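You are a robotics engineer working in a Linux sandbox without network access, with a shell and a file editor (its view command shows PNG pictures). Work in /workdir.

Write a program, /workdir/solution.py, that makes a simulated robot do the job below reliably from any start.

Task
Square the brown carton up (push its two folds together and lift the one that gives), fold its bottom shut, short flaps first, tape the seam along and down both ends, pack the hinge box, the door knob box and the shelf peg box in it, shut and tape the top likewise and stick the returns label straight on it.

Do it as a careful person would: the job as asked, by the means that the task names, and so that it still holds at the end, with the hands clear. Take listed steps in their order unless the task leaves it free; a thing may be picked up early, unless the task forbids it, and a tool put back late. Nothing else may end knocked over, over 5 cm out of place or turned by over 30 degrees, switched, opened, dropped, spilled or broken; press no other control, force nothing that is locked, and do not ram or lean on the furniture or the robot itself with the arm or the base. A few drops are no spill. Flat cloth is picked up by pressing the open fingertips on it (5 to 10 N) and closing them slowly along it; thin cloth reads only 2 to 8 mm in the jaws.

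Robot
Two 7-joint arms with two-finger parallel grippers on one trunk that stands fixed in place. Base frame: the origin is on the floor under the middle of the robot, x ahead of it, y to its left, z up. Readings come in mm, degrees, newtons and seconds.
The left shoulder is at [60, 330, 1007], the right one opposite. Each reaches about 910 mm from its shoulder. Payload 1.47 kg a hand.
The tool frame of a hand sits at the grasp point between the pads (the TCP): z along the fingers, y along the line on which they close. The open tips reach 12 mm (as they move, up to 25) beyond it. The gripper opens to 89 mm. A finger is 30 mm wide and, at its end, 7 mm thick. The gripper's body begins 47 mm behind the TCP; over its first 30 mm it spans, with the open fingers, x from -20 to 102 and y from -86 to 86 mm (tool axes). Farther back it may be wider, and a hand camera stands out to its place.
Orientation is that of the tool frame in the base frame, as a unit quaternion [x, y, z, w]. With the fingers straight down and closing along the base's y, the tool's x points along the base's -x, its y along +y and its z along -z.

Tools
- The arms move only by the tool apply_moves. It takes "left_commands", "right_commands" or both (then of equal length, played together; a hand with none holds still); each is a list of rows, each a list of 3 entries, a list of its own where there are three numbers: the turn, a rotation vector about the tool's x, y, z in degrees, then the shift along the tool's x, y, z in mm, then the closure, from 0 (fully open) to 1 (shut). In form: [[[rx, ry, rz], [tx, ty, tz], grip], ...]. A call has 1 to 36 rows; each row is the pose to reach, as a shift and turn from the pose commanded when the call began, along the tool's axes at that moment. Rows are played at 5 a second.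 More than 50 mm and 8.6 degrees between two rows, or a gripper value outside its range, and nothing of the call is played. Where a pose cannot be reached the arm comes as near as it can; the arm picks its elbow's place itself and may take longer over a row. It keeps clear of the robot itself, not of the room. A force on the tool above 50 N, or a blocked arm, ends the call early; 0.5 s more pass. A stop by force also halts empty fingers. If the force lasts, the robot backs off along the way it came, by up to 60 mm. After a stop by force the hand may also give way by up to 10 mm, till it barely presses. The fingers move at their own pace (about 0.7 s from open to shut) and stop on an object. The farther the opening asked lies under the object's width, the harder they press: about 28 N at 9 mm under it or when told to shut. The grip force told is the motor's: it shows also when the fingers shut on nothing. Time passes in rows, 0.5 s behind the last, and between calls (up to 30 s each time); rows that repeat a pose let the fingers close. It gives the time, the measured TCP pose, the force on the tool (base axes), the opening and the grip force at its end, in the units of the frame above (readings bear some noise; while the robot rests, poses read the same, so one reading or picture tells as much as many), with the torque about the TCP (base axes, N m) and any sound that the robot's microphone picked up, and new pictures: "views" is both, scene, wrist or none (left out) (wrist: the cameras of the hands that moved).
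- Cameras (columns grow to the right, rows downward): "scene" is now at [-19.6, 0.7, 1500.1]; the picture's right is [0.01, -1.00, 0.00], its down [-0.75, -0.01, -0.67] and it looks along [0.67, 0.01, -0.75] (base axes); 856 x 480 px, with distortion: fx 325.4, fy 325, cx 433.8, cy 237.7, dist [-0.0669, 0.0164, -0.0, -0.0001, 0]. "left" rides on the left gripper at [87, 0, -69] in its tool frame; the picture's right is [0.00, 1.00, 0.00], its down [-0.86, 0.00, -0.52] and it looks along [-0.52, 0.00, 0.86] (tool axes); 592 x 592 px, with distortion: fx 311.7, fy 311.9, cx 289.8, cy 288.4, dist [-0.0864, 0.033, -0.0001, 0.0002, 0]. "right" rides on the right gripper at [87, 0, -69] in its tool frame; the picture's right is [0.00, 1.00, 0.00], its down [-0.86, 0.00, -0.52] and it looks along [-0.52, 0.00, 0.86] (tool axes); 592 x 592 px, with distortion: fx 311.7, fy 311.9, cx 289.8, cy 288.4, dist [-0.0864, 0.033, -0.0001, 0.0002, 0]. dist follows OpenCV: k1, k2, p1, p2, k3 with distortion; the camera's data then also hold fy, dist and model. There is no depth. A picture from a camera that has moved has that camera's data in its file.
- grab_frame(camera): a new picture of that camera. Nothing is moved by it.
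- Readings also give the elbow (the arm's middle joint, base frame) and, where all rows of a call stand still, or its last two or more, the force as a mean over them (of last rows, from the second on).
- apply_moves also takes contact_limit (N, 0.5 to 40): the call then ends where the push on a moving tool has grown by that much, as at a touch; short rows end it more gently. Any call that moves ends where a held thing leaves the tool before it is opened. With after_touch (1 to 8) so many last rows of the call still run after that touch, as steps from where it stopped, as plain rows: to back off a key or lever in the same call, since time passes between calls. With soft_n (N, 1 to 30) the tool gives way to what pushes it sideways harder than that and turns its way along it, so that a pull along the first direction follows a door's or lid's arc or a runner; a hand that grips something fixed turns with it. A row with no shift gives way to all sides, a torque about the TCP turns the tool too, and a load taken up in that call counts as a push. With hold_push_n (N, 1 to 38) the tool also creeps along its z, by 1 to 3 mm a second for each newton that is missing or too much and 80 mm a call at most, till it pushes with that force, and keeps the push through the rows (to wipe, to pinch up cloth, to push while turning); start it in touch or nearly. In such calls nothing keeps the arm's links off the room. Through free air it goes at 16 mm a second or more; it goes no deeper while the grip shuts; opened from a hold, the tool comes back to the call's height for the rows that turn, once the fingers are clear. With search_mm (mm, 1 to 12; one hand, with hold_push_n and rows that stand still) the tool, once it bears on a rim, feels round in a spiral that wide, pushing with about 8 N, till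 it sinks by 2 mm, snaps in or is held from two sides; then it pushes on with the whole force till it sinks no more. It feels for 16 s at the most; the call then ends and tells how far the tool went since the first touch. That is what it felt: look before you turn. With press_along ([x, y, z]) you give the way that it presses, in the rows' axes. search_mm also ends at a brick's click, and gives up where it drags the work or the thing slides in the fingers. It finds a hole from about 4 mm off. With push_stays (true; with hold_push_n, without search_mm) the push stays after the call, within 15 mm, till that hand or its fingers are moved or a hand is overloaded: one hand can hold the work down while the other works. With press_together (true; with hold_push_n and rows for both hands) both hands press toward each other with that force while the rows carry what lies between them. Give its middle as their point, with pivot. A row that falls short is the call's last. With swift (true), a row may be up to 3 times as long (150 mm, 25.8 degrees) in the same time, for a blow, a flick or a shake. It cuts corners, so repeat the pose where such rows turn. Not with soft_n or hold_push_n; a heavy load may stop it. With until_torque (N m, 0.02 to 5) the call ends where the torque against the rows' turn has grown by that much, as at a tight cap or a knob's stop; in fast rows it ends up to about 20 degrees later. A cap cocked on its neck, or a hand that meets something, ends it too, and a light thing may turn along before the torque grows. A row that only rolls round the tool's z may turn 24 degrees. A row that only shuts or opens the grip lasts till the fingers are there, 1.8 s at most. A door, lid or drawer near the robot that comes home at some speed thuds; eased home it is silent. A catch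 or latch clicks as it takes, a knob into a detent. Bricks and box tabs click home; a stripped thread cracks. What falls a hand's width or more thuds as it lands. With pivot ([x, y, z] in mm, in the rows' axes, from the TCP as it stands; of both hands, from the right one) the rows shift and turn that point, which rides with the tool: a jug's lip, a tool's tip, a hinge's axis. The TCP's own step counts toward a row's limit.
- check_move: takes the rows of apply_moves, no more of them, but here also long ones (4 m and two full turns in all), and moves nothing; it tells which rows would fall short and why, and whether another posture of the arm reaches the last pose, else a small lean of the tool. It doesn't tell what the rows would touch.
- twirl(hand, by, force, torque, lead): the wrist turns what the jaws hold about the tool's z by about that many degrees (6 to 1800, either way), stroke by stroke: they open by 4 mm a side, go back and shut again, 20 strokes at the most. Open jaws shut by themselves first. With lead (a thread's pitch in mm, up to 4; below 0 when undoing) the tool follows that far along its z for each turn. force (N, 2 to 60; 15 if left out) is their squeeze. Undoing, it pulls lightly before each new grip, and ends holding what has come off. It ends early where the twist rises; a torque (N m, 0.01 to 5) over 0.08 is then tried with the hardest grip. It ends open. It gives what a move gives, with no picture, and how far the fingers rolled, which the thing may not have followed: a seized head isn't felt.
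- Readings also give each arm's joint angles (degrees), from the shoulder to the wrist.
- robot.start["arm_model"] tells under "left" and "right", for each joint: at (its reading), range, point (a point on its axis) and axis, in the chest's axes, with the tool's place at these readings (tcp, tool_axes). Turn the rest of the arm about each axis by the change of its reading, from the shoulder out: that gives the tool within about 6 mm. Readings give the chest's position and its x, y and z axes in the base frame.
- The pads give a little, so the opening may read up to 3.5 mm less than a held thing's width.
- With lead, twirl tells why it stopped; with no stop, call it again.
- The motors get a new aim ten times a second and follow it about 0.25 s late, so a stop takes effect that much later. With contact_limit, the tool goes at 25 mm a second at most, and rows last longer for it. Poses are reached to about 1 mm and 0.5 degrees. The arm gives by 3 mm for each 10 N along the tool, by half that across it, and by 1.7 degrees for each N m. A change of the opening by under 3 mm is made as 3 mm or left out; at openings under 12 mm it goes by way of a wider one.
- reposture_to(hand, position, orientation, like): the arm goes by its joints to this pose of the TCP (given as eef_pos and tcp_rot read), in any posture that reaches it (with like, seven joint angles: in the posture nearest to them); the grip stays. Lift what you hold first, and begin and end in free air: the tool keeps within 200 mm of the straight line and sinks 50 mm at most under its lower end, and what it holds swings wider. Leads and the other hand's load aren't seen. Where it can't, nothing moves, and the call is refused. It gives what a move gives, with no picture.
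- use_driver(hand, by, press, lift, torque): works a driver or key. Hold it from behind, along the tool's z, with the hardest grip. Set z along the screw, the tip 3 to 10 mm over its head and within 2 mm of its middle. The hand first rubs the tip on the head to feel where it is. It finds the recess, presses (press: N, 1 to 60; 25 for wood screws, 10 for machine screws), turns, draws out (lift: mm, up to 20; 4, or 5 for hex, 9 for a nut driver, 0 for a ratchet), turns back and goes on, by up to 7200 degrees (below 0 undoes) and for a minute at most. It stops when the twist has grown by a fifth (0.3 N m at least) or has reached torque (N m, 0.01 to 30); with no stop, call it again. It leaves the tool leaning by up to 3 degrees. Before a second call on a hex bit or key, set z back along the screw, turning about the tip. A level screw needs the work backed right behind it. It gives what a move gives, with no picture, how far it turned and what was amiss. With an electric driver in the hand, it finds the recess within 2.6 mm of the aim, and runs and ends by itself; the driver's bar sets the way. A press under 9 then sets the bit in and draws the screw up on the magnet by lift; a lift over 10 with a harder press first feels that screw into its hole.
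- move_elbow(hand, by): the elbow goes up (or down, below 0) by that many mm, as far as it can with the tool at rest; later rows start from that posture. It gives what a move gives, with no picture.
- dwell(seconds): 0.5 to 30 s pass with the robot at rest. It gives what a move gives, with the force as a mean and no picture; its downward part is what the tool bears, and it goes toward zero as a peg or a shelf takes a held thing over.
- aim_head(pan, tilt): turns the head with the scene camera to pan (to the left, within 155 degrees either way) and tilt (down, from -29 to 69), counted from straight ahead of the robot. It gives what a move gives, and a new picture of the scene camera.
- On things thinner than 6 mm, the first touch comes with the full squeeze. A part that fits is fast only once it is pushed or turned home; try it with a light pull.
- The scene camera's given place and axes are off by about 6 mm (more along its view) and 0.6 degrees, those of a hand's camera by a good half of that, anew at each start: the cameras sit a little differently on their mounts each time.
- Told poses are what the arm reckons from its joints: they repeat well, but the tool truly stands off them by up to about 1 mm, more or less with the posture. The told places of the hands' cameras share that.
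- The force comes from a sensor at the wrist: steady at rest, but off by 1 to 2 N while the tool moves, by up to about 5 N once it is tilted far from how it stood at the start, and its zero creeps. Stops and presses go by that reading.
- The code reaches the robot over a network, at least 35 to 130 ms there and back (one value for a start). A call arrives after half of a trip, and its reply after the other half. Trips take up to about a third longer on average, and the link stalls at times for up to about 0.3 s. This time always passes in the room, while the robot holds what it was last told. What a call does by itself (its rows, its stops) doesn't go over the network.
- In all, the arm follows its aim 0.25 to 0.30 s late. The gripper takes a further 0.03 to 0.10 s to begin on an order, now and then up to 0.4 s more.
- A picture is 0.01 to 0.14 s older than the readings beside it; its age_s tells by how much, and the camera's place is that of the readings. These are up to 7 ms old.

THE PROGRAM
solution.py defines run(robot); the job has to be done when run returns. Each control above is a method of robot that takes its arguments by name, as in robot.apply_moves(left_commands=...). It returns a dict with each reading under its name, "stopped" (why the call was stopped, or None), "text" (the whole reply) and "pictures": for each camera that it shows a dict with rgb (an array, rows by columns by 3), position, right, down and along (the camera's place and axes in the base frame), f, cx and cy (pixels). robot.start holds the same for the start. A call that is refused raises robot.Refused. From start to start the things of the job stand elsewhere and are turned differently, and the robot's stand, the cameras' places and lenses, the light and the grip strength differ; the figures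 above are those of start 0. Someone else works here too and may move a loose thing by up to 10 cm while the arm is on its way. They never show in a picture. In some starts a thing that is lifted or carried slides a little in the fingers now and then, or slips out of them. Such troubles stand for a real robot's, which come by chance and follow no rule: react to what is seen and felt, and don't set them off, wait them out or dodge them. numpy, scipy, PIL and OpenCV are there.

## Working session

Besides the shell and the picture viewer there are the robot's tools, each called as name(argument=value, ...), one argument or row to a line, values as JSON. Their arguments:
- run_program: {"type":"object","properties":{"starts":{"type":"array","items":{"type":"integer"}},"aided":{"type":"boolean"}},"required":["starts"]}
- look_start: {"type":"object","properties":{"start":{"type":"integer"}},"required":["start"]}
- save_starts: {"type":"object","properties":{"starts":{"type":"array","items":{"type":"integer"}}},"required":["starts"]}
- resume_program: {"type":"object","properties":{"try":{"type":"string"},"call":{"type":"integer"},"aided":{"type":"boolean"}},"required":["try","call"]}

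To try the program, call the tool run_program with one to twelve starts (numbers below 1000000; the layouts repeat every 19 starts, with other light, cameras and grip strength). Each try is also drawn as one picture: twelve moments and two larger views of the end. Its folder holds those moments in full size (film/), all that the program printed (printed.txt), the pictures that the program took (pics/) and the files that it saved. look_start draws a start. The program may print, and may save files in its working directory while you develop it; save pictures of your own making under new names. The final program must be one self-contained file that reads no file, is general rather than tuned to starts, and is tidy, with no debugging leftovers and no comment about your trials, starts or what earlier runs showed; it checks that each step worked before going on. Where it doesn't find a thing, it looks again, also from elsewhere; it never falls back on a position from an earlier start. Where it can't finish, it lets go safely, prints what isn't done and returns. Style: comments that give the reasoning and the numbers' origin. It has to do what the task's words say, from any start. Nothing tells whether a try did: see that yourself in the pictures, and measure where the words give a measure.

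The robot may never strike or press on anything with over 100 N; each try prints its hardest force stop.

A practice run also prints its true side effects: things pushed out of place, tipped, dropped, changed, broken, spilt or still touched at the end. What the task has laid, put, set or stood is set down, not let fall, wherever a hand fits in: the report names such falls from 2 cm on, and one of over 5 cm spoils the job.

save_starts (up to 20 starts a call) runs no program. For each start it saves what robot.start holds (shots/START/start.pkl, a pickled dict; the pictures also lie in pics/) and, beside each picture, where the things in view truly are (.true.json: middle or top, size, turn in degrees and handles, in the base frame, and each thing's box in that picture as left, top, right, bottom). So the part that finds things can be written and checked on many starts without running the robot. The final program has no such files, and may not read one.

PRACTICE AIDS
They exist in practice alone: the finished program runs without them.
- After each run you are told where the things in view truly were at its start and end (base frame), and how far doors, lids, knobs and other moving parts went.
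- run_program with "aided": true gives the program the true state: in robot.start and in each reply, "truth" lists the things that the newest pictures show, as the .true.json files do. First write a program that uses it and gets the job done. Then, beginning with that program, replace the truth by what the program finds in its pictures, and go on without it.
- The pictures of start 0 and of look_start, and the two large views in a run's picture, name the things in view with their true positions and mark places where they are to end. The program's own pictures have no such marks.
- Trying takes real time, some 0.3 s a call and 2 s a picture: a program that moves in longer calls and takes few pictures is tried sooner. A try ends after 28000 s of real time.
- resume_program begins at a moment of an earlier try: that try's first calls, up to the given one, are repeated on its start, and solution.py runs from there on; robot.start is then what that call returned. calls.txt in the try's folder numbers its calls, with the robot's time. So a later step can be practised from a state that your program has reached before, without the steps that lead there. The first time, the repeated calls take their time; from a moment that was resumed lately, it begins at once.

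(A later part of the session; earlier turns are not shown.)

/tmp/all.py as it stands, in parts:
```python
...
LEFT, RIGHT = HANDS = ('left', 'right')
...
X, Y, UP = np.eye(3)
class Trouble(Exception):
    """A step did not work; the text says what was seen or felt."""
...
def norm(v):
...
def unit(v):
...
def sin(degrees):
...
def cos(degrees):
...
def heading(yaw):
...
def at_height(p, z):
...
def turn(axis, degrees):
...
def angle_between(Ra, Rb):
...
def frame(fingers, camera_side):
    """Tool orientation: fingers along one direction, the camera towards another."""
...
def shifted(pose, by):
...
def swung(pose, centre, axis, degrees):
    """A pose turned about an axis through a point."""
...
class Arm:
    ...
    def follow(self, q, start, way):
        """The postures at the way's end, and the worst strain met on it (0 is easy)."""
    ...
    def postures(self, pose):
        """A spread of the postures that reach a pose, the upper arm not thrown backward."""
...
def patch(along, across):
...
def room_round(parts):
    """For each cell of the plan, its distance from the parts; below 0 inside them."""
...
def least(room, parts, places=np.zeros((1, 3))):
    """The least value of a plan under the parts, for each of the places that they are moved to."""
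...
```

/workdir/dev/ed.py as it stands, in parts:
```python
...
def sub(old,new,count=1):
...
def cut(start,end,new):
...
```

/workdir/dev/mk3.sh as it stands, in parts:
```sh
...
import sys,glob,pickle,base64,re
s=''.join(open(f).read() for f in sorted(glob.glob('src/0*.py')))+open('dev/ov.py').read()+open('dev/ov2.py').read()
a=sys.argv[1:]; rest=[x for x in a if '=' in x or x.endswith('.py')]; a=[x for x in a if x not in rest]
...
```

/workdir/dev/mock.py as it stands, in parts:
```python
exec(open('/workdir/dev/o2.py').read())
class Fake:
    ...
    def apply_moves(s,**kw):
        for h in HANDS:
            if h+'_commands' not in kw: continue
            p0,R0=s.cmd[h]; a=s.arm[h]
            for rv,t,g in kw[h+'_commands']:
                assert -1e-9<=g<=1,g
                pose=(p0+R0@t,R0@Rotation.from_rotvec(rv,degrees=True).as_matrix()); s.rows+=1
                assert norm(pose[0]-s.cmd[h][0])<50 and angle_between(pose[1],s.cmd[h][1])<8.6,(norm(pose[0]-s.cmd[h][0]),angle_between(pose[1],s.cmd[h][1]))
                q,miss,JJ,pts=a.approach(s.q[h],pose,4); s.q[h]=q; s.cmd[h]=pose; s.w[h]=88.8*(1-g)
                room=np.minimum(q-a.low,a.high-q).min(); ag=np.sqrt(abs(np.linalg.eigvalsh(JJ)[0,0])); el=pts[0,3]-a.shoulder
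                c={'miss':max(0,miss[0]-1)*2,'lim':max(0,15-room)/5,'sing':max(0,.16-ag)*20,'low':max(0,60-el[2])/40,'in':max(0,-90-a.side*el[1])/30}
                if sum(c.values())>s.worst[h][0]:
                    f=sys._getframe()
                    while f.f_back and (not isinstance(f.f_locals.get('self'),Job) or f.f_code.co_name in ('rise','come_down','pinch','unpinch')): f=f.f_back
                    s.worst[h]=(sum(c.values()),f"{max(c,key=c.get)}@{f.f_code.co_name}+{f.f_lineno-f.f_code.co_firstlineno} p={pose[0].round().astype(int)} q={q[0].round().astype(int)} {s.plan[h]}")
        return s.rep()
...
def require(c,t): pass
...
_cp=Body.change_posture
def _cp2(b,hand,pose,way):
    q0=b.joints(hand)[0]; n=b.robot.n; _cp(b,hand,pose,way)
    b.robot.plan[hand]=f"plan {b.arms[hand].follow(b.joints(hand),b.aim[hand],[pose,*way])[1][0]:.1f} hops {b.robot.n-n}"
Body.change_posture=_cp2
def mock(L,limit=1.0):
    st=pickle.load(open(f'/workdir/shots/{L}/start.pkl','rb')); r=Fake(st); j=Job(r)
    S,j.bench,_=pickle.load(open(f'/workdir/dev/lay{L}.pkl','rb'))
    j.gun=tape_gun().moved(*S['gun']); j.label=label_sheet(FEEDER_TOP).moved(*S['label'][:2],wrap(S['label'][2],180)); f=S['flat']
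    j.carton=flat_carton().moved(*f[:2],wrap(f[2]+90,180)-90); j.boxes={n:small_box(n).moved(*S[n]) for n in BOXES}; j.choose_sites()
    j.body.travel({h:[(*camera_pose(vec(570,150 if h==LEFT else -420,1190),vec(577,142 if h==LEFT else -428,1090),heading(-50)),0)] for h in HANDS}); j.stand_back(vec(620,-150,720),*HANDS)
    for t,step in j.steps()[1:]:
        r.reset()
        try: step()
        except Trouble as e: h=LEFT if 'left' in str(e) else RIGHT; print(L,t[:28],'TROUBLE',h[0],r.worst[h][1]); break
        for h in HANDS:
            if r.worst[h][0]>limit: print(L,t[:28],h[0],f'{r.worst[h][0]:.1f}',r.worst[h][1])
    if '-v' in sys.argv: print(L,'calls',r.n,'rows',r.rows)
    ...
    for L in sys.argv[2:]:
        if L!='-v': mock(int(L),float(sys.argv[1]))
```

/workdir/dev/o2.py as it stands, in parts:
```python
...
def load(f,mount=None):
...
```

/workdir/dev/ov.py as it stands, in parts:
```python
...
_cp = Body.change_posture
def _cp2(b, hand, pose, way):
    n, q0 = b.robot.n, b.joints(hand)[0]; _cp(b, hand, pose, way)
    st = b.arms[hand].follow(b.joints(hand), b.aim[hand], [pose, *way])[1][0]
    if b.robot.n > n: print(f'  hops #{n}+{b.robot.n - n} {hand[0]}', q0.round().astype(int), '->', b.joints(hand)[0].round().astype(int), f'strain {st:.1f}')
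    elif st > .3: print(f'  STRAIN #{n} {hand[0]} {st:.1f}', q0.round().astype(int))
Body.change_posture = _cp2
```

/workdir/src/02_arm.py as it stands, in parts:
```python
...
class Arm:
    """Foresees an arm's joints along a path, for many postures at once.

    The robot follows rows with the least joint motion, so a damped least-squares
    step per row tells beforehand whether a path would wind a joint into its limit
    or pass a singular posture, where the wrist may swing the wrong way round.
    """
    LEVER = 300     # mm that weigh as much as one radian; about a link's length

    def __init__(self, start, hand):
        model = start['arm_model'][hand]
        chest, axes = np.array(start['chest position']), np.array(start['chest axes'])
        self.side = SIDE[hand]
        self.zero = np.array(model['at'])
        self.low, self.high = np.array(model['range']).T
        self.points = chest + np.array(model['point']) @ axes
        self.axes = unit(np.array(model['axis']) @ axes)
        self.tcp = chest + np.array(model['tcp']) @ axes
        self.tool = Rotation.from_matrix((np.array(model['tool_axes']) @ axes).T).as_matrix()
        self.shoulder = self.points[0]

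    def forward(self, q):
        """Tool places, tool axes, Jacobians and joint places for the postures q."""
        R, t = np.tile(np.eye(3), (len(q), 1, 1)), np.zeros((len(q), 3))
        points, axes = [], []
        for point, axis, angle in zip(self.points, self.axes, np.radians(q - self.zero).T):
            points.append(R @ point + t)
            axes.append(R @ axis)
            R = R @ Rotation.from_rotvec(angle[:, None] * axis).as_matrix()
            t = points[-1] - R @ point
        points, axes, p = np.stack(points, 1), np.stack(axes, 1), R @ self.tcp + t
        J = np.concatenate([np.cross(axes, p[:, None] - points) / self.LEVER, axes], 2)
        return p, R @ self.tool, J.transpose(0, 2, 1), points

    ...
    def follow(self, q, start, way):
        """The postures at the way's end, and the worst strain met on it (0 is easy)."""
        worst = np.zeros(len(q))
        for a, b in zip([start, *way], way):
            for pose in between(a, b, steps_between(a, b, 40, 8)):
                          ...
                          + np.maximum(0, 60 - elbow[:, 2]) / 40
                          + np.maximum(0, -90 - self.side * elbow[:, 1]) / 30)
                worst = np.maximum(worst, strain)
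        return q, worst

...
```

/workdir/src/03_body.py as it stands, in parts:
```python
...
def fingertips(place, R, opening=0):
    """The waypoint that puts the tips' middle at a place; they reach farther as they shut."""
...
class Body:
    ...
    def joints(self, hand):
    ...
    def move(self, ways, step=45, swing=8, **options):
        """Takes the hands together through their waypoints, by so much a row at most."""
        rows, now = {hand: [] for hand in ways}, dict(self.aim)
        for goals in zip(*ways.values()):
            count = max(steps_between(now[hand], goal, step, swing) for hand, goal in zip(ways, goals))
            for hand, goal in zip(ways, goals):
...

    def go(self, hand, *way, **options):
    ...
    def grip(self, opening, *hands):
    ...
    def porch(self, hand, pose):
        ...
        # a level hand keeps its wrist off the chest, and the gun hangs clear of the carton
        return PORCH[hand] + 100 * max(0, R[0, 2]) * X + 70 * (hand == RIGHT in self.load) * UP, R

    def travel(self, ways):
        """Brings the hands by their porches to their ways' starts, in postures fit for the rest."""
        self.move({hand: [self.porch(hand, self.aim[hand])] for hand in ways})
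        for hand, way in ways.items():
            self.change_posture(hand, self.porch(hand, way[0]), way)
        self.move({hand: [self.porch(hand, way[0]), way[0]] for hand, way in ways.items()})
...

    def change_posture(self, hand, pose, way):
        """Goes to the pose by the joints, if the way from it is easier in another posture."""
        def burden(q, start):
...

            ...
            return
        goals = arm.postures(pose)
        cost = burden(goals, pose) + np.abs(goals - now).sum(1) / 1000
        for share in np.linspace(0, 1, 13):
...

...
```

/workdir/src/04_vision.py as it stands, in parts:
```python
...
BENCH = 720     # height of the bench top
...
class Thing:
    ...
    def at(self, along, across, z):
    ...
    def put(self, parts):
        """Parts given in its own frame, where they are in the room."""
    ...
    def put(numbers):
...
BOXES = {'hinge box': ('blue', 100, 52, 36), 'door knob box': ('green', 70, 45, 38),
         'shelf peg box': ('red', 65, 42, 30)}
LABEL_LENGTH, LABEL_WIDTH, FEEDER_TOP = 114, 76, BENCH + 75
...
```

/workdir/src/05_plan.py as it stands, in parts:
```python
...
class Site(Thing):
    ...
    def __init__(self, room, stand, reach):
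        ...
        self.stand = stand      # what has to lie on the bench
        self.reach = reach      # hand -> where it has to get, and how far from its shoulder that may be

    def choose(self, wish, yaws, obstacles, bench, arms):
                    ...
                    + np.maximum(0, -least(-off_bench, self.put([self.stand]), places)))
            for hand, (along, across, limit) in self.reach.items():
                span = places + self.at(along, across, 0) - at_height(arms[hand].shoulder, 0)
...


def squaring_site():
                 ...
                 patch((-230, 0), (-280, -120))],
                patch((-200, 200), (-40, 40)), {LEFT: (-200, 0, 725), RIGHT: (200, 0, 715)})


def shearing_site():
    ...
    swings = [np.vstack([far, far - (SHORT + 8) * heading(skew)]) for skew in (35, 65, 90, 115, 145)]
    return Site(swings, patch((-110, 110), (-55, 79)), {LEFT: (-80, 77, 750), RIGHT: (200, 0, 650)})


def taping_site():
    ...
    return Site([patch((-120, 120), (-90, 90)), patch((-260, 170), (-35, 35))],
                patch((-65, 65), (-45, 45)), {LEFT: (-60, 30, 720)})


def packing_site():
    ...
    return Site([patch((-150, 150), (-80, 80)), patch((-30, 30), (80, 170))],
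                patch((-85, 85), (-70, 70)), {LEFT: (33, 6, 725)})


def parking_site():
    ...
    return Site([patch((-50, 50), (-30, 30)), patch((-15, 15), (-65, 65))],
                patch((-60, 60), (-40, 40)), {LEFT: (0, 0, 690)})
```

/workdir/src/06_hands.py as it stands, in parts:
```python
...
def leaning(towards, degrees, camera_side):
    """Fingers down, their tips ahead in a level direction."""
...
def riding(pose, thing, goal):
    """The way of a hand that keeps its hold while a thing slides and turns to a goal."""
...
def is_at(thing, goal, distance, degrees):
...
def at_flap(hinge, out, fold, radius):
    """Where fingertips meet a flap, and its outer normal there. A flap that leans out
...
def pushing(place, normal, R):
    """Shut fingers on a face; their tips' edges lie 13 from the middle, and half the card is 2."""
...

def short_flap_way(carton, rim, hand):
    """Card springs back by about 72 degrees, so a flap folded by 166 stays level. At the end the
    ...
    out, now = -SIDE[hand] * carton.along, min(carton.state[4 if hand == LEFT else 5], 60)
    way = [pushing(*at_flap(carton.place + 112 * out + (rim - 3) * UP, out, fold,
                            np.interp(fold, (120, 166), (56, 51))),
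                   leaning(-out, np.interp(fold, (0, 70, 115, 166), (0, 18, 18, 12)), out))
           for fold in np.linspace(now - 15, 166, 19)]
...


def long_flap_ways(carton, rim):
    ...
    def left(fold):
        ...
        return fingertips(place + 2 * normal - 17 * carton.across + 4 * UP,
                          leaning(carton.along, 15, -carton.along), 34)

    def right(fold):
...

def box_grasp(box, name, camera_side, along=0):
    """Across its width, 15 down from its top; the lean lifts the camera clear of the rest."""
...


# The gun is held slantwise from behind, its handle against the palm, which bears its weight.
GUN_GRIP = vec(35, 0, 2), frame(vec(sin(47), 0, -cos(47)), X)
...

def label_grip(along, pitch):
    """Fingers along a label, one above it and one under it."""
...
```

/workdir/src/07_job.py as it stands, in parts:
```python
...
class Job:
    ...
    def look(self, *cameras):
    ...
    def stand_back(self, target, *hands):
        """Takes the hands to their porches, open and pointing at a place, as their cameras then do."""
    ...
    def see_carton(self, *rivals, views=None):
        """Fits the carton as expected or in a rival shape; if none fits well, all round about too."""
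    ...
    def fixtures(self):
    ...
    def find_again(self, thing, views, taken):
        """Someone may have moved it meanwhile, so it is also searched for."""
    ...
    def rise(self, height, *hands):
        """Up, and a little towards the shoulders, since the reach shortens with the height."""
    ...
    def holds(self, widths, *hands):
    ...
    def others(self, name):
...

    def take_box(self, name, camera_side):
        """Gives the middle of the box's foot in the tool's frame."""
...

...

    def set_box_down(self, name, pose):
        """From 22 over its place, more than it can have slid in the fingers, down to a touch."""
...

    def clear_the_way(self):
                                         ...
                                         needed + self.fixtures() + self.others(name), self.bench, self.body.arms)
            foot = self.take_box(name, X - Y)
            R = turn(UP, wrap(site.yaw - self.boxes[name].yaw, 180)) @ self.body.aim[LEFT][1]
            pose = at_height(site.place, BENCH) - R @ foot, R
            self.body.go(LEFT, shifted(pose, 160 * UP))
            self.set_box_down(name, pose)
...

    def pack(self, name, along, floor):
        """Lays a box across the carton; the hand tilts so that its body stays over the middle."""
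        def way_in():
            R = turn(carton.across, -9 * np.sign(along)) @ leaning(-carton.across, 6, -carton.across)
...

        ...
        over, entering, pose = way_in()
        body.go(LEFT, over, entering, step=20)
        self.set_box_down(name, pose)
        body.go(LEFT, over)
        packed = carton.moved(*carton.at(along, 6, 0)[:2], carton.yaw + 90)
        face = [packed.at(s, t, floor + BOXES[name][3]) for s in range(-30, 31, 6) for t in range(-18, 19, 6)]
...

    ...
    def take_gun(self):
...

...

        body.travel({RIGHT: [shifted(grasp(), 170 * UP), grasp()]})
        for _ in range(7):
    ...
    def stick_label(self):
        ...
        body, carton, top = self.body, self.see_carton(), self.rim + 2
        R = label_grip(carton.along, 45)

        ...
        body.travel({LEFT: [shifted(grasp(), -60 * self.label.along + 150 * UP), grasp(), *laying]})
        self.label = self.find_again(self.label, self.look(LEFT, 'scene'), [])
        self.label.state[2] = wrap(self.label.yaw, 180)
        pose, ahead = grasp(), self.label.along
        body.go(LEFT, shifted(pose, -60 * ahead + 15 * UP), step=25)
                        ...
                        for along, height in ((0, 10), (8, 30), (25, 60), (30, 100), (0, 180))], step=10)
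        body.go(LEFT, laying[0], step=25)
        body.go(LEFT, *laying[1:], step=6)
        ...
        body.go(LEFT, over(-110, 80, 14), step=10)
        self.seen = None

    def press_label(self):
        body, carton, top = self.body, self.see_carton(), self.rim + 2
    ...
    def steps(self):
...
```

```bash
cd /workdir; python3 - <<'P'
exec(open('/workdir/dev/ed.py').read())
sub('''        self.shoulder = self.points[0]
''','''        self.shoulder = self.points[0]
        self.wrist = self.tool.T @ (self.points[5] - self.tcp)

    def within_reach(self, waypoint):
        """Leans a waypoint about the fingertips, as far as the arm's length asks; mostly not at all."""
        tip = waypoint[0] + 25 * waypoint[1][:, 2]
        for _ in range(4):
            place, R = waypoint[:2]
            span = R.T @ (self.shoulder - place)
            excess = np.hypot(norm(span[:2]) - norm(self.wrist[:2]), span[2] - self.wrist[2]) - self.STRETCH
            if excess > 0.3:        # a degree brings the wrist about 4.3 nearer
                waypoint = swung(waypoint, tip, np.cross(R[:, 2], tip - self.shoulder), min(excess / 4.3, 12))
        return waypoint
''')
sub('''    LEVER = 300     # mm that weigh as much as one radian; about a link's length
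''','''    LEVER = 300     # mm that weigh as much as one radian; about a link's length
    STRETCH = 638   # shoulder to wrist, 10 short of the straight arm
''')
sub('''        worst = np.zeros(len(q))
''','''        worst, way = np.zeros(len(q)), [self.within_reach(pose) for pose in way]
''')
sub('''        for goals in zip(*ways.values()):
''','''        for goals in zip(*[map(self.arms[hand].within_reach, way) for hand, way in ways.items()]):
''')
cut('''    def change_posture(self''','''        goals = arm.postures(pose)''','''    def burden(self, hand, q, start, way):
        """How hard a way is in the postures q, from the porch and back; plain postures are preferred."""
        trip = [self.porch(hand, way[0]), *way, shifted(way[-1], 80 * UP), self.porch(hand, way[-1])]
        return self.arms[hand].follow(q, start, trip)[1] + q[:, :6] ** 2 @ (2, 1, 1, 0, 1, 0) / 200 ** 2

    def easiest(self, hand, ways):
        """Of several ways to do a thing, the one with the least strain and turning."""
        def cost(way):
            porch = self.porch(hand, way[0])
            turning = sum(angle_between(a[1], b[1]) for a, b in zip(way, way[1:]))
            return self.burden(hand, self.arms[hand].postures(porch), porch, way).min() + turning / 180

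        return min(ways, key=cost)

    def change_posture(self, hand, way):
        """Goes to the way's porch by the joints, if the way is easier in another posture."""
        arm, now, pose = self.arms[hand], self.joints(hand), self.porch(hand, way[0])
        as_it_is = self.burden(hand, now, self.aim[hand], way)[0]
        if as_it_is < 0.7:
            return
''')
sub("cost = burden(goals, pose) +","cost = self.burden(hand, goals, pose, way) +")
sub("self.change_posture(hand, self.porch(hand, way[0]), way)","self.change_posture(hand, way)")
sub("70 * (hand == RIGHT in self.load) * UP","70 * (hand in self.load) * UP")

cut('''def box_grasp(box''','''# The gun is held''','''def box_grasp(box, name, side, along=0):
    """Across its width, 15 down from its top; the lean lifts the camera clear of the rest."""
    _, _, width, height = BOXES[name]
    side = box.along * np.sign(box.along @ side)
    return fingertips(box.at(along, 0, BENCH + height - 15), leaning(side, 6, side), width + 22)


def pitch_of(R):
    """How far the fingers lean towards the camera's side."""
    return np.degrees(np.arctan2(R[2, 0], -R[2, 2]))


''')
cut('''    def take_box(self''','''    def set_box_down''','''    def take_box(self, name, onward):
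        """Takes a box so that the arm can follow onward(grasp), and lifts it. Gives a function
        for the tool's pose that has it stand at a place, the camera towards a side."""
        body, width = self.body, BOXES[name][2]

        def grasp_from(side):
            box, room = self.boxes[name], room_round(self.fixtures() + self.others(name))

            def finger_room(along):
                fingers = patch((along - 17, along + 17), (-width / 2 - 35, width / 2 + 35))
                return min(10, least(room, box.put([fingers]))[0])

            along = max((0, -7, 7, -14, 14), key=finger_room)
            return body.arms[LEFT].within_reach(box_grasp(box, name, side, along))

        for _ in range(4):      # it may be moved while the hand is on its way
            grasps = [grasp_from(side * self.boxes[name].along) for side in (1, -1)]
            way = body.easiest(LEFT, [[shifted(grasp, 170 * UP), grasp, shifted(grasp, 210 * UP), *onward(grasp)]
                                      for grasp in grasps if pitch_of(grasp[1]) > 3])
            body.travel({LEFT: way})
            planned = self.boxes[name]
            for height in (55, 0, None):
                self.boxes[name] = self.find_again(self.boxes[name], self.look(LEFT), self.fixtures())
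                grasp = grasp_from(way[0][1][:, 0])
                if height is None or not is_at(self.boxes[name], planned, 20, 12):
                    break
                body.go(LEFT, shifted(grasp, max(height, 22) * UP), step=25)
                body.go(LEFT, shifted(grasp, height * UP), step=15, contact_limit=4)
            if norm(body.pose(LEFT)[0] - grasp[0]) < 8:
                break
            self.rise(np.clip(900 - body.aim[LEFT][0][2], 0, 150), LEFT)
        else:
            raise Trouble('the fingers found no way down beside it')
        body.grip(width - 6, LEFT)      # light enough for a card box
        require(self.holds((width - 4.5, width + 3), LEFT), 'it is not between the fingers')
        place, R = body.pose(LEFT)
        side, pitch = unit(np.cross(UP, R[:, 1])), pitch_of(R)
        foot = leaning(side, pitch, side).T @ (at_height(self.boxes[name].place, BENCH) - place) * (1, 0, 1)
        body.load[LEFT] = foot
        away = unit(self.boxes[name].place - self.label.place)       # from under the label's free end
        body.go(LEFT, shifted(grasp[:2], 10 * UP), shifted(grasp[:2], 30 * UP + 15 * away), step=10)
        self.rise(180, LEFT)

        def setting(place, side, tilt=0):
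            R = turn(side, tilt) @ leaning(side, pitch, side)
            return place - R @ foot, R

        return setting

''')
cut('''            foot = self.take_box(name, X - Y)''','''            self.body.go(LEFT, shifted(pose, 160 * UP))''','''            setting = self.take_box(name, lambda grasp: riding(shifted(grasp, 160 * UP), box, site))
            pose = setting(at_height(site.place, BENCH), site.along * np.sign(
                site.along @ turn(UP, site.yaw - box.yaw) @ self.body.aim[LEFT][1][:, 0]))
''')
cut('''        def way_in():''','''        body.go(LEFT, over, entering''','''        def over():
            return carton.at(0, 12, 960), leaning(-carton.across, 15, -carton.across)

        body, carton = self.body, self.carton
        self.stand_back(at_height(carton.place, BENCH + 90), RIGHT)
        setting = self.take_box(name, lambda _: [over(), shifted(over(), -180 * UP)])
        body.go(LEFT, over(), step=30)
        carton = self.see_carton(views=self.look(RIGHT, 'scene'))
        pose = setting(carton.at(along, 6, floor), -carton.across, 9 * np.sign(along))
''')
sub("body.go(LEFT, over, entering, step=20)","body.go(LEFT, over(), (at_height(pose[0], 850), pose[1]), step=20)")
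sub("        body.go(LEFT, over)\n","        body.go(LEFT, over())\n")
cut('''def label_grip(along''','''\n\n# ----''' if False else None,'''def label_grip(along, pitch, side):
    """Fingers along a label, one above it and one under it, the camera to its left or right."""
    return frame(along * cos(pitch) - UP * sin(pitch), side * np.cross(UP, along))
''')
cut('''        R = label_grip(carton.along, 45)''','''        self.label = self.find_again(self.label''','''
        def over(along, height, side, opening=0):
            return fingertips(carton.at(along, -34, top + height), label_grip(carton.along, 45, side), opening)

        def grasp(side):
            return fingertips(self.label.at(-43, 0, FEEDER_TOP), label_grip(self.label.along, 25, side), 30)

        def laying(side):       # 97 from the fingertips to the far end, which stays where it first touches
            return ([over(0, height, side) for height in (150, 95, 78)]
                    + [over(57 - 97 * cos(slope), 97 * sin(slope), side) for slope in (40, 25, 12)])

        way = body.easiest(LEFT, [[shifted(grasp(side), -60 * self.label.along + 150 * UP), grasp(side),
                                   shifted(grasp(side), 180 * UP), *laying(side), over(-110, 80, side)]
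                                  for side in (1, -1)])
        side = np.sign(way[0][1][:, 0] @ self.label.across)
        body.travel({LEFT: way})
''')
sub("pose, ahead = grasp(), self.label.along","pose, ahead = grasp(side), self.label.along")
cut("        body.go(LEFT, laying[0], step=25)","        self.seen = None\n\n    def press_label",'''        body.go(LEFT, laying(side)[0], step=25)
        body.go(LEFT, *laying(side)[1:], step=6)
        body.go(LEFT, over(-40, 14, side, 14), step=3)
        body.grip(14, LEFT)
        body.go(LEFT, over(-70, 15, side, 14), step=3)
        body.go(LEFT, over(-110, 80, side, 14), step=10)
''')
s=open('dev/mock.py').read()
s=s.replace("def _cp2(b,hand,pose,way):\n    q0=b.joints(hand)[0]; n=b.robot.n; _cp(b,hand,pose,way)","def _cp2(b,hand,way):\n    q0=b.joints(hand)[0]; n=b.robot.n; _cp(b,hand,way)").replace("b.arms[hand].follow(b.joints(hand),b.aim[hand],[pose,*way])[1][0]","b.burden(hand,b.joints(hand),b.aim[hand],way)[0]")
open('dev/mock.py','w').write(s)
s=open('dev/ov.py').read()
s=s.replace("def _cp2(b, hand, pose, way):","def _cp2(b, hand, way):").replace("_cp(b, hand, pose, way)","_cp(b, hand, way)").replace("b.arms[hand].follow(b.joints(hand), b.aim[hand], [pose, *way])[1][0]","b.burden(hand, b.joints(hand), b.aim[hand], way)[0]").replace("elif st > .3","elif st > 3")
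open('dev/ov.py','w').write(s)
exec(open('/workdir/dev/o2.py').read())
R=leaning(X,12,X); print(pitch_of(R), unit(np.cross(UP,R[:,1])))
P
time dev/M 6
```

```text
12.0 [ 1.  0. -0.]
0 folding the top's short flap l 26.1 miss@stand_back+2 p=[500 36 1070] q=[-59 -9 88 103 10 65 175] plan 5.1 hops 8
0 pressing the label down l 78.8 miss@stand_back+2 p=[505 48 1052] q=[175 19 -145 139 5 12 -80] plan 3.2 hops 4
1 standing it up l 6.5 lim@stand_up+16 p=[520 -228 820] q=[-8 85 71 100 -175 37 25] plan 7.7 hops 4
1 folding the top's short flap l 25.6 miss@stand_back+2 p=[500 36 1070] q=[-59 -9 88 103 10 65 175] plan 5.1 hops 8
5 folding the top's short flap l 26.4 miss@stand_back+2 p=[500 36 1070] q=[-59 -9 88 103 10 65 175] plan 5.1 hops 8
6 folding the top's short flap l 26.1 miss@stand_back+2 p=[500 36 1070] q=[-59 -9 88 103 10 65 175] plan 5.1 hops 8
7 folding the top's short flap l 26.2 miss@stand_back+2 p=[500 36 1070] q=[-59 -9 88 103 10 65 175] plan 5.1 hops 8
9 folding the top's short flap TROUBLE l miss@fold_short_flaps+7 p=[530 -116 989] q=[175 -72 -78 78 -81 95 -143] plan 4.5 hops 4
10 standing it up l 8.5 in@stand_up+16 p=[568 -390 820] q=[44 90 52 33 -146 38 30] plan 9.2 hops 4
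11 shutting and taping the bott r 18.4 miss@shut_and_tape+35 p=[553 -602 1023] q=[52 9 -95 120 67 49 -95] plan 0.0 hops 0
11 folding the top's short flap l 41.7 miss@stand_back+2 p=[497 46 1077] q=[-48 -9 77 104 9 66 175] plan 5.3 hops 8
12 folding the top's short flap l 26.0 miss@stand_back+2 p=[500 36 1070] q=[-59 -9 88 103 10 65 175] plan 5.1 hops 8
12 pressing the label down l 10.8 miss@stand_back+2 p=[495 -20 1001] q=[113 -14 -74 131 -70 18 -22] plan 3.1 hops 4
13 shutting and taping the bott TROUBLE r miss@shut_and_tape+45 p=[337 14 1078] q=[175 23 -105 127 126 -39 41] plan 6.4 hops 4
15 shutting and taping the bott r 14.6 miss@shut_and_tape+35 p=[581 -570 1052] q=[50 -10 -79 120 42 35 -76] plan 0.0 hops 0
real	1m44.879s
user	3m13.202s
sys	0m2.326s
```

```bash
cd /workdir; python3 - <<'P'
exec(open('/workdir/dev/ed.py').read())
sub("""        self.move({hand: [self.porch(hand, self.aim[hand])] for hand in ways})
""","""        self.move({hand: [self.retreat(hand)] for hand in ways})
""")
sub('''    def travel(self, ways):''','''    def retreat(self, hand):
        """The porch, with the tool rolled if that makes the way there easier."""
        place, R = self.porch(hand, self.aim[hand])
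        return min([(place, turn(UP, roll) @ R) for roll in (0, -20, 20, -40, 40)], key=lambda pose: round(
            self.arms[hand].follow(self.joints(hand), self.aim[hand], [pose])[1][0]))

    def travel(self, ways):''')
sub('''        trip = [self.porch(hand, way[0]), *way, shifted(way[-1], 80 * UP), self.porch(hand, way[-1])]
        return self.arms[hand].follow(q, start, trip)[1] + q[:, :6] ** 2 @ (2, 1, 1, 0, 1, 0) / 200 ** 2
''','''        arm, risen = self.arms[hand], at_height(way[-1][0], max(way[-1][0][2], 980))
        end, strain = arm.follow(q, start, [self.porch(hand, way[0]), *way, (risen, way[-1][1])])
        back = arm.follow(end, (risen, way[-1][1]), [self.porch(hand, way[-1])])[1]
        return strain + np.minimum(back, 6) / 4 + q[:, :6] ** 2 @ (3, 1, 1, 0, 1, 0) / 200 ** 2
''')
sub("body.travel({RIGHT: [shifted(grasp(), 170 * UP), grasp()]})","body.travel({RIGHT: [shifted(grasp(), 170 * UP), grasp(), shifted(grasp(), 250 * UP)]})")
P
time dev/M 5
```

```text
0 folding the top's short flap l 5.1 in@fold_short_flaps+5 p=[539 -114 799] q=[-99 -52 131 91 51 47 154] plan 6.3 hops 8
1 folding the top's short flap l 5.1 in@fold_short_flaps+5 p=[539 -114 799] q=[-99 -52 131 91 51 47 154] plan 6.3 hops 8
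3 folding the bottom's short f l 6.8 miss@stand_back+2 p=[500 74 1111] q=[-50 -14 71 100 16 73 170] plan 5.8 hops 8
4 sticking the label on l 5.7 low@stick_label+23 p=[613 217 806] q=[-73 100 74 139 -173 67 -8] plan 7.1 hops 4
9 folding the top's short flap TROUBLE l miss@fold_short_flaps+7 p=[530 -116 989] q=[175 -72 -78 78 -81 95 -143] plan 5.4 hops 4
10 standing it up l 8.5 in@stand_up+16 p=[568 -390 820] q=[44 90 52 33 -146 38 30] plan 9.2 hops 4
11 folding the top's short flap l 5.2 in@fold_short_flaps+5 p=[539 -126 799] q=[-100 -53 131 89 50 48 156] plan 6.5 hops 8
12 folding the top's short flap l 5.1 in@fold_short_flaps+5 p=[539 -114 799] q=[-99 -52 131 91 51 47 154] plan 6.3 hops 8
14 shutting and taping the bott l 5.6 in@shut_and_tape+5 p=[485 -175 920] q=[-80 -57 104 86 61 66 159] plan 7.4 hops 2
18 sticking the label on l 5.1 low@stick_label+23 p=[611 95 806] q=[-61 103 76 129 -168 50 162] plan 6.1 hops 8
real	1m57.196s
user	3m43.618s
sys	0m2.119s
```

```bash
cd /workdir; python3 - <<'P'
exec(open('/workdir/dev/ed.py').read())
sub("np.maximum(0, -90 - self.side * elbow[:, 1]) / 30)","np.maximum(0, -self.side * elbow[:, 1] - np.maximum(90, elbow[:, 0])) / 30)")
sub("leaning(-out, np.interp(fold, (0, 70, 115, 166), (0, 18, 18, 12)), out))","leaning(-out, np.interp(fold, (0, 70, 115, 166), (0, 18, 18, 12)), camera_side))")
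sub("""    way = [pushing(*at_flap(carton.place + 112""","""    camera_side = rearward(carton) if hand == LEFT else out
    way = [pushing(*at_flap(carton.place + 112""")
sub("leaning(carton.along, 15, -carton.along), 34)","leaning(carton.along, 15, rearward(carton)), 34)")
sub('''def short_flap_way(''','''def rearward(carton):
    """Back along the seam, but not quite: the wrist cannot turn the camera right at its shoulder."""
    return heading(carton.yaw + 196)


def short_flap_way(''')
sub("for hand, (along, across, limit) in self.reach.items():","for hand, along, across, limit in self.reach:")
sub("# hand -> where it has to get, and how far from its shoulder that may be","# a hand, where it has to get, and how far from its shoulder that may be")
sub("{LEFT: (-200, 0, 725), RIGHT: (200, 0, 715)}","[(LEFT, -200, 0, 725), (RIGHT, 200, 0, 715), (LEFT, 0, -121, 820)]")
sub("{LEFT: (-80, 77, 750), RIGHT: (200, 0, 650)}","[(LEFT, -80, 77, 750), (RIGHT, 200, 0, 650)]")
sub("{LEFT: (-60, 30, 720)}","[(LEFT, -60, 30, 720), (RIGHT, 112, 0, 690)]")
sub("{LEFT: (33, 6, 725)}","[(LEFT, 33, 6, 725)]")
sub("{LEFT: (0, 0, 690)}","[(LEFT, 0, 0, 690)]")
s=open('dev/mock.py').read()
s=s.replace("'in':max(0,-90-a.side*el[1])/30","'in':max(0,-max(90,el[0])-a.side*el[1])/30")
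s=s.replace("    for t,step in j.steps()[1:]:","    if '-s' in sys.argv: print(L,'flat',j.carton.state.round().astype(int),*[x.state.round().astype(int) for x in j.sites.values()]); return\n    for t,step in j.steps()[1:]:").replace("if L!='-v'","if L[0]!='-'")
open('dev/mock.py','w').write(s)
P
time dev/M 3.5;  python3 dev/mock.py 1 -s $(seq 0 18) | sed 's/  */ /g'
```

```text
0 sticking the label on l 6.1 in@stick_label+32 p=[516 -147 858] q=[68 36 -12 102 98 -10 13] plan 2.7 hops 4
1 squaring the carton up l 4.4 low@square_up+21 p=[653 -171 735] q=[9 92 64 43 -22 48 -167] plan 3.8 hops 4
3 shutting and taping the top l 6.8 in@shut_and_tape+5 p=[581 -115 858] q=[-101 -54 123 83 54 55 169] plan 9.0 hops 2
0 flat [ 628 -231 -90] [ 628 -231 -94] [ 605 -170 -80] [ 605 -170 -35] [ 590 -130 0]
1 flat [ 676 -297 -96] [ 640 -249 -100] [ 605 -170 -80] [ 605 -170 -35] [ 590 -130 0]
2 flat [ 588 -239 -93] [ 576 -227 -88] [ 605 -170 -80] [ 605 -170 -35] [ 590 -130 0]
3 flat [ 658 -286 -89] [ 658 -286 -88] [ 641 -146 -80] [ 641 -170 -35] [626 -94 0]
4 flat [650 -71 -79] [650 -83 -76] [ 605 -170 -60] [ 605 -170 -35] [ 590 -130 0]
5 flat [ 664 -210 -88] [ 652 -222 -88] [ 605 -170 -80] [ 605 -170 -35] [ 602 -118 0]
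6 flat [ 579 -180 -90] [ 579 -180 -94] [ 605 -158 -80] [ 605 -170 -35] [ 590 -130 0]
7 flat [ 651 -205 -66] [ 651 -205 -64] [ 605 -170 -80] [ 605 -170 -35] [ 590 -130 0]
8 flat [ 683 -259 -97] [ 671 -283 -76] [ 593 -182 -80] [ 533 -254 -35] [ 554 -166 0]
9 flat [ 662 -254 -89] [ 650 -242 -88] [ 605 -170 -80] [ 593 -170 -35] [ 602 -118 0]
10 flat [ 676 -346 -66] [ 628 -310 -70] [ 605 -170 -80] [ 545 -242 -35] [ 554 -130 0]
11 flat [ 567 -294 -83] [ 555 -294 -88] [ 605 -170 -80] [ 605 -182 -35] [ 590 -130 0]
12 flat [ 627 -224 -87] [ 591 -212 -88] [ 605 -170 -80] [ 605 -170 -35] [ 590 -130 0]
13 flat [ 566 -296 -65] [ 566 -296 -58] [ 593 -170 -80] [ 629 -206 -35] [ 566 -154 0]
14 flat [ 560 -265 -92] [ 560 -265 -88] [ 605 -170 -80] [ 545 -230 -35] [ 578 -130 0]
15 flat [ 627 -290 -87] [ 591 -314 -88] [ 557 -206 -80] [ 581 -254 -35] [ 542 -166 0]
16 flat [ 640 -326 -83] [ 628 -326 -88] [ 605 -170 -80] [ 593 -182 -35] [ 602 -118 0]
17 flat [ 565 -205 -94] [ 565 -205 -94] [ 593 -170 -80] [ 605 -170 -35] [ 590 -130 0]
18 flat [ 635 -231 -14] [ 599 -183 -52] [ 605 -158 -80] [ 605 -170 -35] [ 578 -130 0]
real	1m59.073s
user	3m45.896s
sys	0m2.344s
```

```bash
cd /workdir; dev/mk3.sh; cat > dev/L <<'E'
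#!/bin/bash
# L [n newest runs] [grep -v pattern]
cd /workdir; for d in $(ls -d runs/* | tail -${1:-1}); do echo "== $d"; grep -vE "${2:-hops}" $d/log.txt | sed 's/  */ /g;s/\[ /[/g' | cut -c1-${3:-200}; done
E
```

```text
(no output)
```

run_program(
  starts=[0,1],
  aided=true,
)

```text
start 0: the program ran to its end; ended at 966 s after 505 calls; force stops 0; side effects: none; picture: runs/061_start0/film.png
truly, at the start (base frame, mm): brown carton middle [629.0, -155.0, 722.0], turned -90.0 degrees; hinge box middle [530.0, 106.0, 738.0], turned -142.0 degrees; brown carton inside top [584.0, -155.0, 798.0], turned -90.0 degrees; door knob box middle [532.0, 223.0, 739.0], turned 119.0 degrees; shelf peg box middle [667.0, 103.0, 735.0], turned 161.0 degrees; returns label middle [791.0, 58.0, 795.0], turned -121.0 degrees; brown carton back bottom flap middle [539.0, -305.0, 731.0], turned to 0.0 degrees (shut 90.0, open 0.0); brown carton front bottom flap middle [540.0, -155.0, 722.0], turned to 0.0 degrees (shut 90.0, open 0.0); brown carton left bottom flap middle [544.0, -120.0, 728.0], turned to 0.0 degrees (shut 90.0, open 0.0); brown carton back wall middle [628.0, -305.0, 731.0], turned to 178.0 degrees (shut 90.0, open 0.0); brown carton left wall middle [629.0, -120.0, 728.0], turned to 2.0 degrees (shut 90.0, open 0.0)
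truly, at the end (base frame, mm): brown carton middle [554.0, -237.0, 772.0], turned 140.0 degrees; returns label middle [579.0, -202.0, 825.0], turned -130.0 degrees; brown carton front top flap middle [579.0, -207.0, 823.0], turned to 90.3 degrees (shut 90.0, open 0.0); brown carton left top flap middle [657.0, -224.0, 818.0], turned to 91.1 degrees (shut 90.0, open 0.0); brown carton right top flap middle [545.0, -127.0, 819.0], turned to 90.0 degrees (shut 90.0, open 0.0); brown carton right wall middle [515.0, -104.0, 772.0], turned to 87.5 degrees (shut 90.0, open 0.0); brown carton back top flap middle [623.0, -144.0, 823.0], turned to 90.3 degrees (shut 90.0, open 0.0)
truly, parts that move: brown carton back bottom flap turns from 90 (shut) to 0 (open) degrees: 0 at the start, -7.3 to 90.3 on the way, 90.1 at the end; brown carton front bottom flap turns from 90 (shut) to 0 (open) degrees: 0 at the start, 0 to 90.3 on the way, 90.1 at the end; brown carton left bottom flap turns from 90 (shut) to 0 (open) degrees: 0 at the start, -0.2 to 165 on the way, 89.7 at the end; brown carton back wall turns from 90 (shut) to 0 (open) degrees: 178 at the start, 45 to 178 on the way, 92.5 at the end; brown carton left wall turns from 90 (shut) to 0 (open) degrees: 2 at the start, 2 to 135 on the way, 87.5 at the end; brown carton back top flap turns from 90 (shut) to 0 (open) degrees: 0 at the start, -45.7 to 90.4 on the way, 90.3 at the end; brown carton front top flap turns from 90 (shut) to 0 (open) degrees: 0 at the start, -46.5 to 90.4 on the way, 90.3 at the end; brown carton right bottom flap turns from 90 (shut) to 0 (open) degrees: -0 at the start, -0 to 167.4 on the way, 89.8 at the end

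start 1: the program ran to its end; ended at 545 s after 284 calls; force stops 0; side effects: none; picture: runs/061_start1/film.png
truly, at the start (base frame, mm): brown carton middle [684.0, -223.0, 722.0], turned -96.0 degrees; hinge box middle [562.0, 168.0, 738.0], turned -79.0 degrees; brown carton inside top [640.0, -219.0, 798.0], turned -96.0 degrees; door knob box middle [530.0, -119.0, 739.0], turned 173.0 degrees; shelf peg box middle [670.0, 206.0, 735.0], turned 4.0 degrees; returns label middle [699.0, 101.0, 795.0], turned -105.0 degrees; brown carton back bottom flap middle [581.0, -364.0, 731.0], turned to 0.0 degrees (shut 90.0, open 0.0); brown carton front bottom flap middle [596.0, -215.0, 722.0], turned to 0.0 degrees (shut 90.0, open 0.0); brown carton left bottom flap middle [603.0, -180.0, 728.0], turned to 0.0 degrees (shut 90.0, open 0.0); label feeder middle [724.0, 94.0, 757.0], turned -105.0 degrees; brown carton right bottom flap middle [582.0, -399.0, 724.0], turned to -0.0 degrees (shut 90.0, open 0.0)
truly, at the end (base frame, mm): brown carton middle [593.0, -282.0, 772.0], turned -179.0 degrees; hinge box middle [562.0, 168.0, 738.0], turned -79.0 degrees; door knob box middle [544.0, 60.0, 739.0], turned 172.0 degrees; shelf peg box middle [670.0, 206.0, 735.0], turned 4.0 degrees; returns label middle [699.0, 101.0, 795.0], turned -105.0 degrees; brown carton front top flap middle [593.0, -289.0, 861.0], turned to -9.7 degrees (shut 90.0, open 0.0); brown carton right top flap middle [477.0, -208.0, 857.0], turned to 0.8 degrees (shut 90.0, open 0.0); brown carton back top flap middle [583.0, -114.0, 858.0], turned to -22.2 degrees (shut 90.0, open 0.0); brown carton right wall middle [476.0, -208.0, 772.0], turned to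 87.5 degrees (shut 90.0, open 0.0); brown carton left top flap middle [701.0, -203.0, 857.0], turned to -1.2 degrees (shut 90.0, open 0.0)
truly, parts that move: brown carton back bottom flap turns from 90 (shut) to 0 (open) degrees: 0 at the start, -7.2 to 90.3 on the way, 90.3 at the end; brown carton front bottom flap turns from 90 (shut) to 0 (open) degrees: 0 at the start, -0.5 to 90.4 on the way, 90.3 at the end; brown carton left bottom flap turns from 90 (shut) to 0 (open) degrees: 0 at the start, 0 to 169.2 on the way, 90 at the end; brown carton right bottom flap turns from 90 (shut) to 0 (open) degrees: -0 at the start, -0 to 166.4 on the way, 90 at the end; brown carton back wall turns from 90 (shut) to 0 (open) degrees: 178 at the start, 45 to 178 on the way, 92.5 at the end; brown carton back top flap turns from 90 (shut) to 0 (open) degrees: 0 at the start, -22.2 to 1.2 on the way, -22.2 at the end; brown carton left wall turns from 90 (shut) to 0 (open) degrees: 2 at the start, 2 to 135 on the way, 87.5 at the end; brown carton front top flap turns from 90 (shut) to 0 (open) degrees: 0 at the start, -9.7 to 4.1 on the way, -9.7 at the end
```

```bash
cd /workdir; dev/L 2
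```

```text
== runs/061_start0
[0] finding the things #0 t=0 wall=0
 found [574 -587 10]0.80 [628 -228 -90]0.72 [790 60 -31]1.00 [529 106 -142]0.72 [531 223 -60]0.79 [667 104 -199]0.91
 sites [628 -228 -94] [605 -170 -80] [605 -170 -35] [590 -130 0]
[1] clearing room for the carton #15 t=22 wall=27
[2] squaring the carton up #15 t=22 wall=27
 see #20 m=0.91 [628 -228 -90] d=1/-0 err [-1.3 2.1 -0. ] th=2 z=722 tilt=0
 see #44 m=0.71 [629 -193 -90 38] d=1/0 err [-1.4 1.9 0.2] th=38 z=722 tilt=0
[3] standing it up #44 t=86 wall=120
 see #61 m=0.70 [617 -115 -80 45 2 0 1 -2] d=12/0 err [2.9 3.7 0.5] th=45 [0, 0, 0, 0] z=846 tilt=90
[4] setting its walls square #61 t=120 wall=168
 see #74 m=0.74 [607 -174 -79 90 2 3 2 1] d=2/0 err [3.6 0.7 -0.4] th=90 [0, 0, 0, 0] z=846 tilt=90
[5] turning the carton to shut its bottom #74 t=154 wall=222
 see #87 m=0.78 [603 -170 -40 91 2 2 2 0] d=2/-0 err [1.8 1.7 -1.4] th=90 [0, 0, 0, 0] z=846 tilt=90
[6] folding the bottom's short flaps #87 t=180 wall=255
 see #111 m=0.59 [601 -168 -40 90 97 96 2 0] d=3/0 err [2. 2.8 -0.1] th=88 [90, 90, 0, 0] z=846 tilt=90
 see #111 m=0.59 [601 -168 -40 90 99 97 2 0] d=0/0 err [2. 2.8 -0. ] th=88 [90, 90, 0, 0] z=846 tilt=90
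[7] shutting and taping the bottom #111 t=225 wall=320
 see #136 m=0.61 [607 -164 -31 87 95 94 89 85] d=8/5 err [-1.4 1.8 0.3] th=88 [90, 90, 90, 87] z=846 tilt=90
 again #139 red m=0.60 [571.9 -590.7 10.1] moved 4
 press #152+6 r went 11.2
 press #180+7 r went 16.2
 #189 heard: snap
 see #203 m=0.61 [609 -162 -29 87 80 85 89 87] d=3/1 err [2.1 3.9 0.6] th=87 [90, 90, 90, 90] z=846 tilt=90
[8] turning it over #210 t=422 wall=695
 see #232 m=0.70 [588 -127 -1 94 2 1 2 2] d=4/-1 err [-0.7 4.4 -0.8] th=93 [0, ?, 0, 0] z=772 tilt=90
[9] spreading its flaps #232 t=474 wall=776
 see #242 m=0.68 [588 -127 0 93 1 0 -47 -46] d=1/1 err [0.3 5. 0.1] th=93 [0, ?, -45, -46] z=772 tilt=90
[10] packing the hinge box #242 t=496 wall=806
 again #254 blue m=0.55 [530.6 105.9 -141.6] moved 1
 again #257 blue m=0.49 [530.5 105.6 -141.6] moved 0
 see #263 m=0.83 [588 -127 0 92 1 -2 -45 -47] d=1/0 err [0.7 5.5 0.3] th=93 [0, -1, -45, -46] z=772 tilt=90
[11] packing the door knob box #270 t=533 wall=856
 again #281 green m=0.48 [531.2 223.3 -60.7] moved 0
 see #287 m=0.84 [588 -127 0 92 1 -2 -46 -47] d=0/-0 err [0.6 5.2 0.2] th=93 [0, -1, -45, -46] z=772 tilt=90
[12] packing the shelf peg box #294 t=566 wall=908
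 again #305 red m=0.49 [666.4 103.7 -198.9] moved 1
 see #311 m=0.86 [588 -127 0 92 1 -2 -46 -47] d=0/-0 err [0.4 5.2 0.2] th=93 [0, -1, -45, -46] z=772 tilt=90
[13] turning the carton to shut its top #318 t=602 wall=957
 see #330 m=0.76 [602 -176 -42 93 0 3 -44 -50] d=7/-2 err [3.1 1.1 -0.1] th=92 [0, 0, -45, -46] z=772 tilt=90
[14] folding the top's short flaps #330 t=632 wall=1002
 see #355 m=0.62 [600 -175 -42 93 100 97 -43 -48] d=2/0 err [1.4 3.2 0.1] th=92 [89, 91, -45, -46] z=772 tilt=90
 see #355 m=0.62 [600 -175 -42 93 104 98 -43 -48] d=0/0 err [1.4 3.2 0.1] th=92 [89, 91, -45, -46] z=772 tilt=90
[15] shutting and taping the top #355 t=682 wall=1069
 see #376 m=0.67 [600 -176 -39 93 96 94 91 88] d=1/-1 err [0.6 1.9 -0.1] th=92 [90, 91, 90, 87] z=772 tilt=90
 again #381 red m=0.57 [574.9 -590.8 9.5] moved 5
 again #383 red m=0.58 [572.2 -590.7 9.3] moved 3
 press #397+5 r went 8.1
 press #424+5 r went 10.2
 #431 heard: rip, snap
 REFUSED after #435 reposture_to it found no way there; nothing moved
 REFUSED after #436 reposture_to it found no way there; nothing moved
 see #449 m=0.74 [601 -176 -40 95 89 89 85 90] d=1/-1 err [0.2 2.4 0.1] th=92 [90, 91, 90, 90] z=772 tilt=90
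[16] sticking the label on #454 t=878 wall=1532
[17] pressing the label down #472 t=916 wall=1606
 see #485 m=0.69 [600 -175 -40 95 89 91 84 95] d=1/-0 err [0.5 2.8 -0.2] th=92 [90, 91, 90, 90] z=772 tilt=90
The carton is packed, taped and labelled.
end wall 1664
== runs/061_start1
[0] finding the things #0 t=0 wall=0
 found [573 -588 10]0.85 [677 -298 -96]0.72 [699 101 -15]0.99 [561 168 -80]0.79 [531 -119 -9]0.65 [670 207 -176]0.93
 sites [641 -250 -100] [605 -170 -80] [605 -170 -35] [590 -130 0]
[1] clearing room for the carton #15 t=20 wall=26
 again #24 green m=0.34 [528.7 -118.5 -7.2] moved 0
[2] squaring the carton up #34 t=52 wall=68
 see #39 m=0.81 [677 -297 -96] d=0/-0 err [0.5 0.3 0.2] th=nan z=722 tilt=0
 see #53 m=0.85 [645 -255 -101] d=7/-1 err [-0.8 1.2 -0.5] th=2 z=722 tilt=0
 see #85 m=0.82 [652 -222 -100 38] d=2/0 err [-1.2 0.9 0.7] th=37 z=722 tilt=0
[3] standing it up #85 t=146 wall=193
 see #104 m=0.71 [618 -116 -80 46 4 -2 3 -3] d=13/0 err [4.1 2.7 0.1] th=45 [0, 0, 0, 0] z=846 tilt=90
[4] setting its walls square #104 t=183 wall=239
 see #117 m=0.82 [606 -175 -80 89 3 1 3 0] d=3/0 err [3.4 0.9 0.2] th=89 [0, 0, 0, 0] z=846 tilt=90
[5] turning the carton to shut its bottom #117 t=215 wall=292
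 see #131 m=0.78 [604 -172 -40 90 2 1 1 0] d=3/-0 err [1.1 0.6 -0.2] th=90 [0, 0, 0, 0] z=846 tilt=90
[6] folding the bottom's short flaps #131 t=240 wall=326
 see #154 m=0.63 [605 -172 -40 89 98 99 3 -1] d=2/0 err [2.2 2. -0.1] th=88 [91, 88, 0, 0] z=846 tilt=90
 see #154 m=0.64 [605 -172 -40 89 100 102 3 -1] d=0/0 err [2.2 2. -0.1] th=88 [91, 88, 0, 0] z=846 tilt=90
[7] shutting and taping the bottom #154 t=282 wall=384
 see #179 m=0.62 [611 -171 -32 86 96 87 93 88] d=6/4 err [1. 1.2 0.1] th=88 [91, 90, 90, 87] z=846 tilt=90
 again #182 red m=0.58 [572.6 -590.8 10. ] moved 3
 press #194+6 r went 11.0
 press #222+6 r went 13.2
 #230 heard: snap
 see #244 m=0.68 [611 -169 -32 88 97 85 95 87] d=2/0 err [2.2 1.3 -0.6] th=88 [91, 90, 90, 90] z=846 tilt=90
[8] turning it over #251 t=471 wall=725
 see #273 m=0.72 [590 -130 0 93 5 -1 2 2] d=0/-0 err [-0.8 3.1 -0.2] th=92 [0, ?, 0, 1] z=772 tilt=90
[9] spreading its flaps #273 t=522 wall=799
 see #283 m=0.81 [588 -204 1 93 3 -2 -21 -10] d=74/1 err [-0.5 3.4 -0. ] th=92 [0, -1, -22, -9] z=772 tilt=90
 at trouble #283 t=543 |l p=[451. 151. 1129.] e=[0. 0. 0.] F=[0.6 -0.1 0.3] |r p=[450. -419. 1130.] e=[0. 0. 0.] F=[-0.1 0. -0.1]
TROUBLE the flaps have not stayed apart
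end wall 835
```

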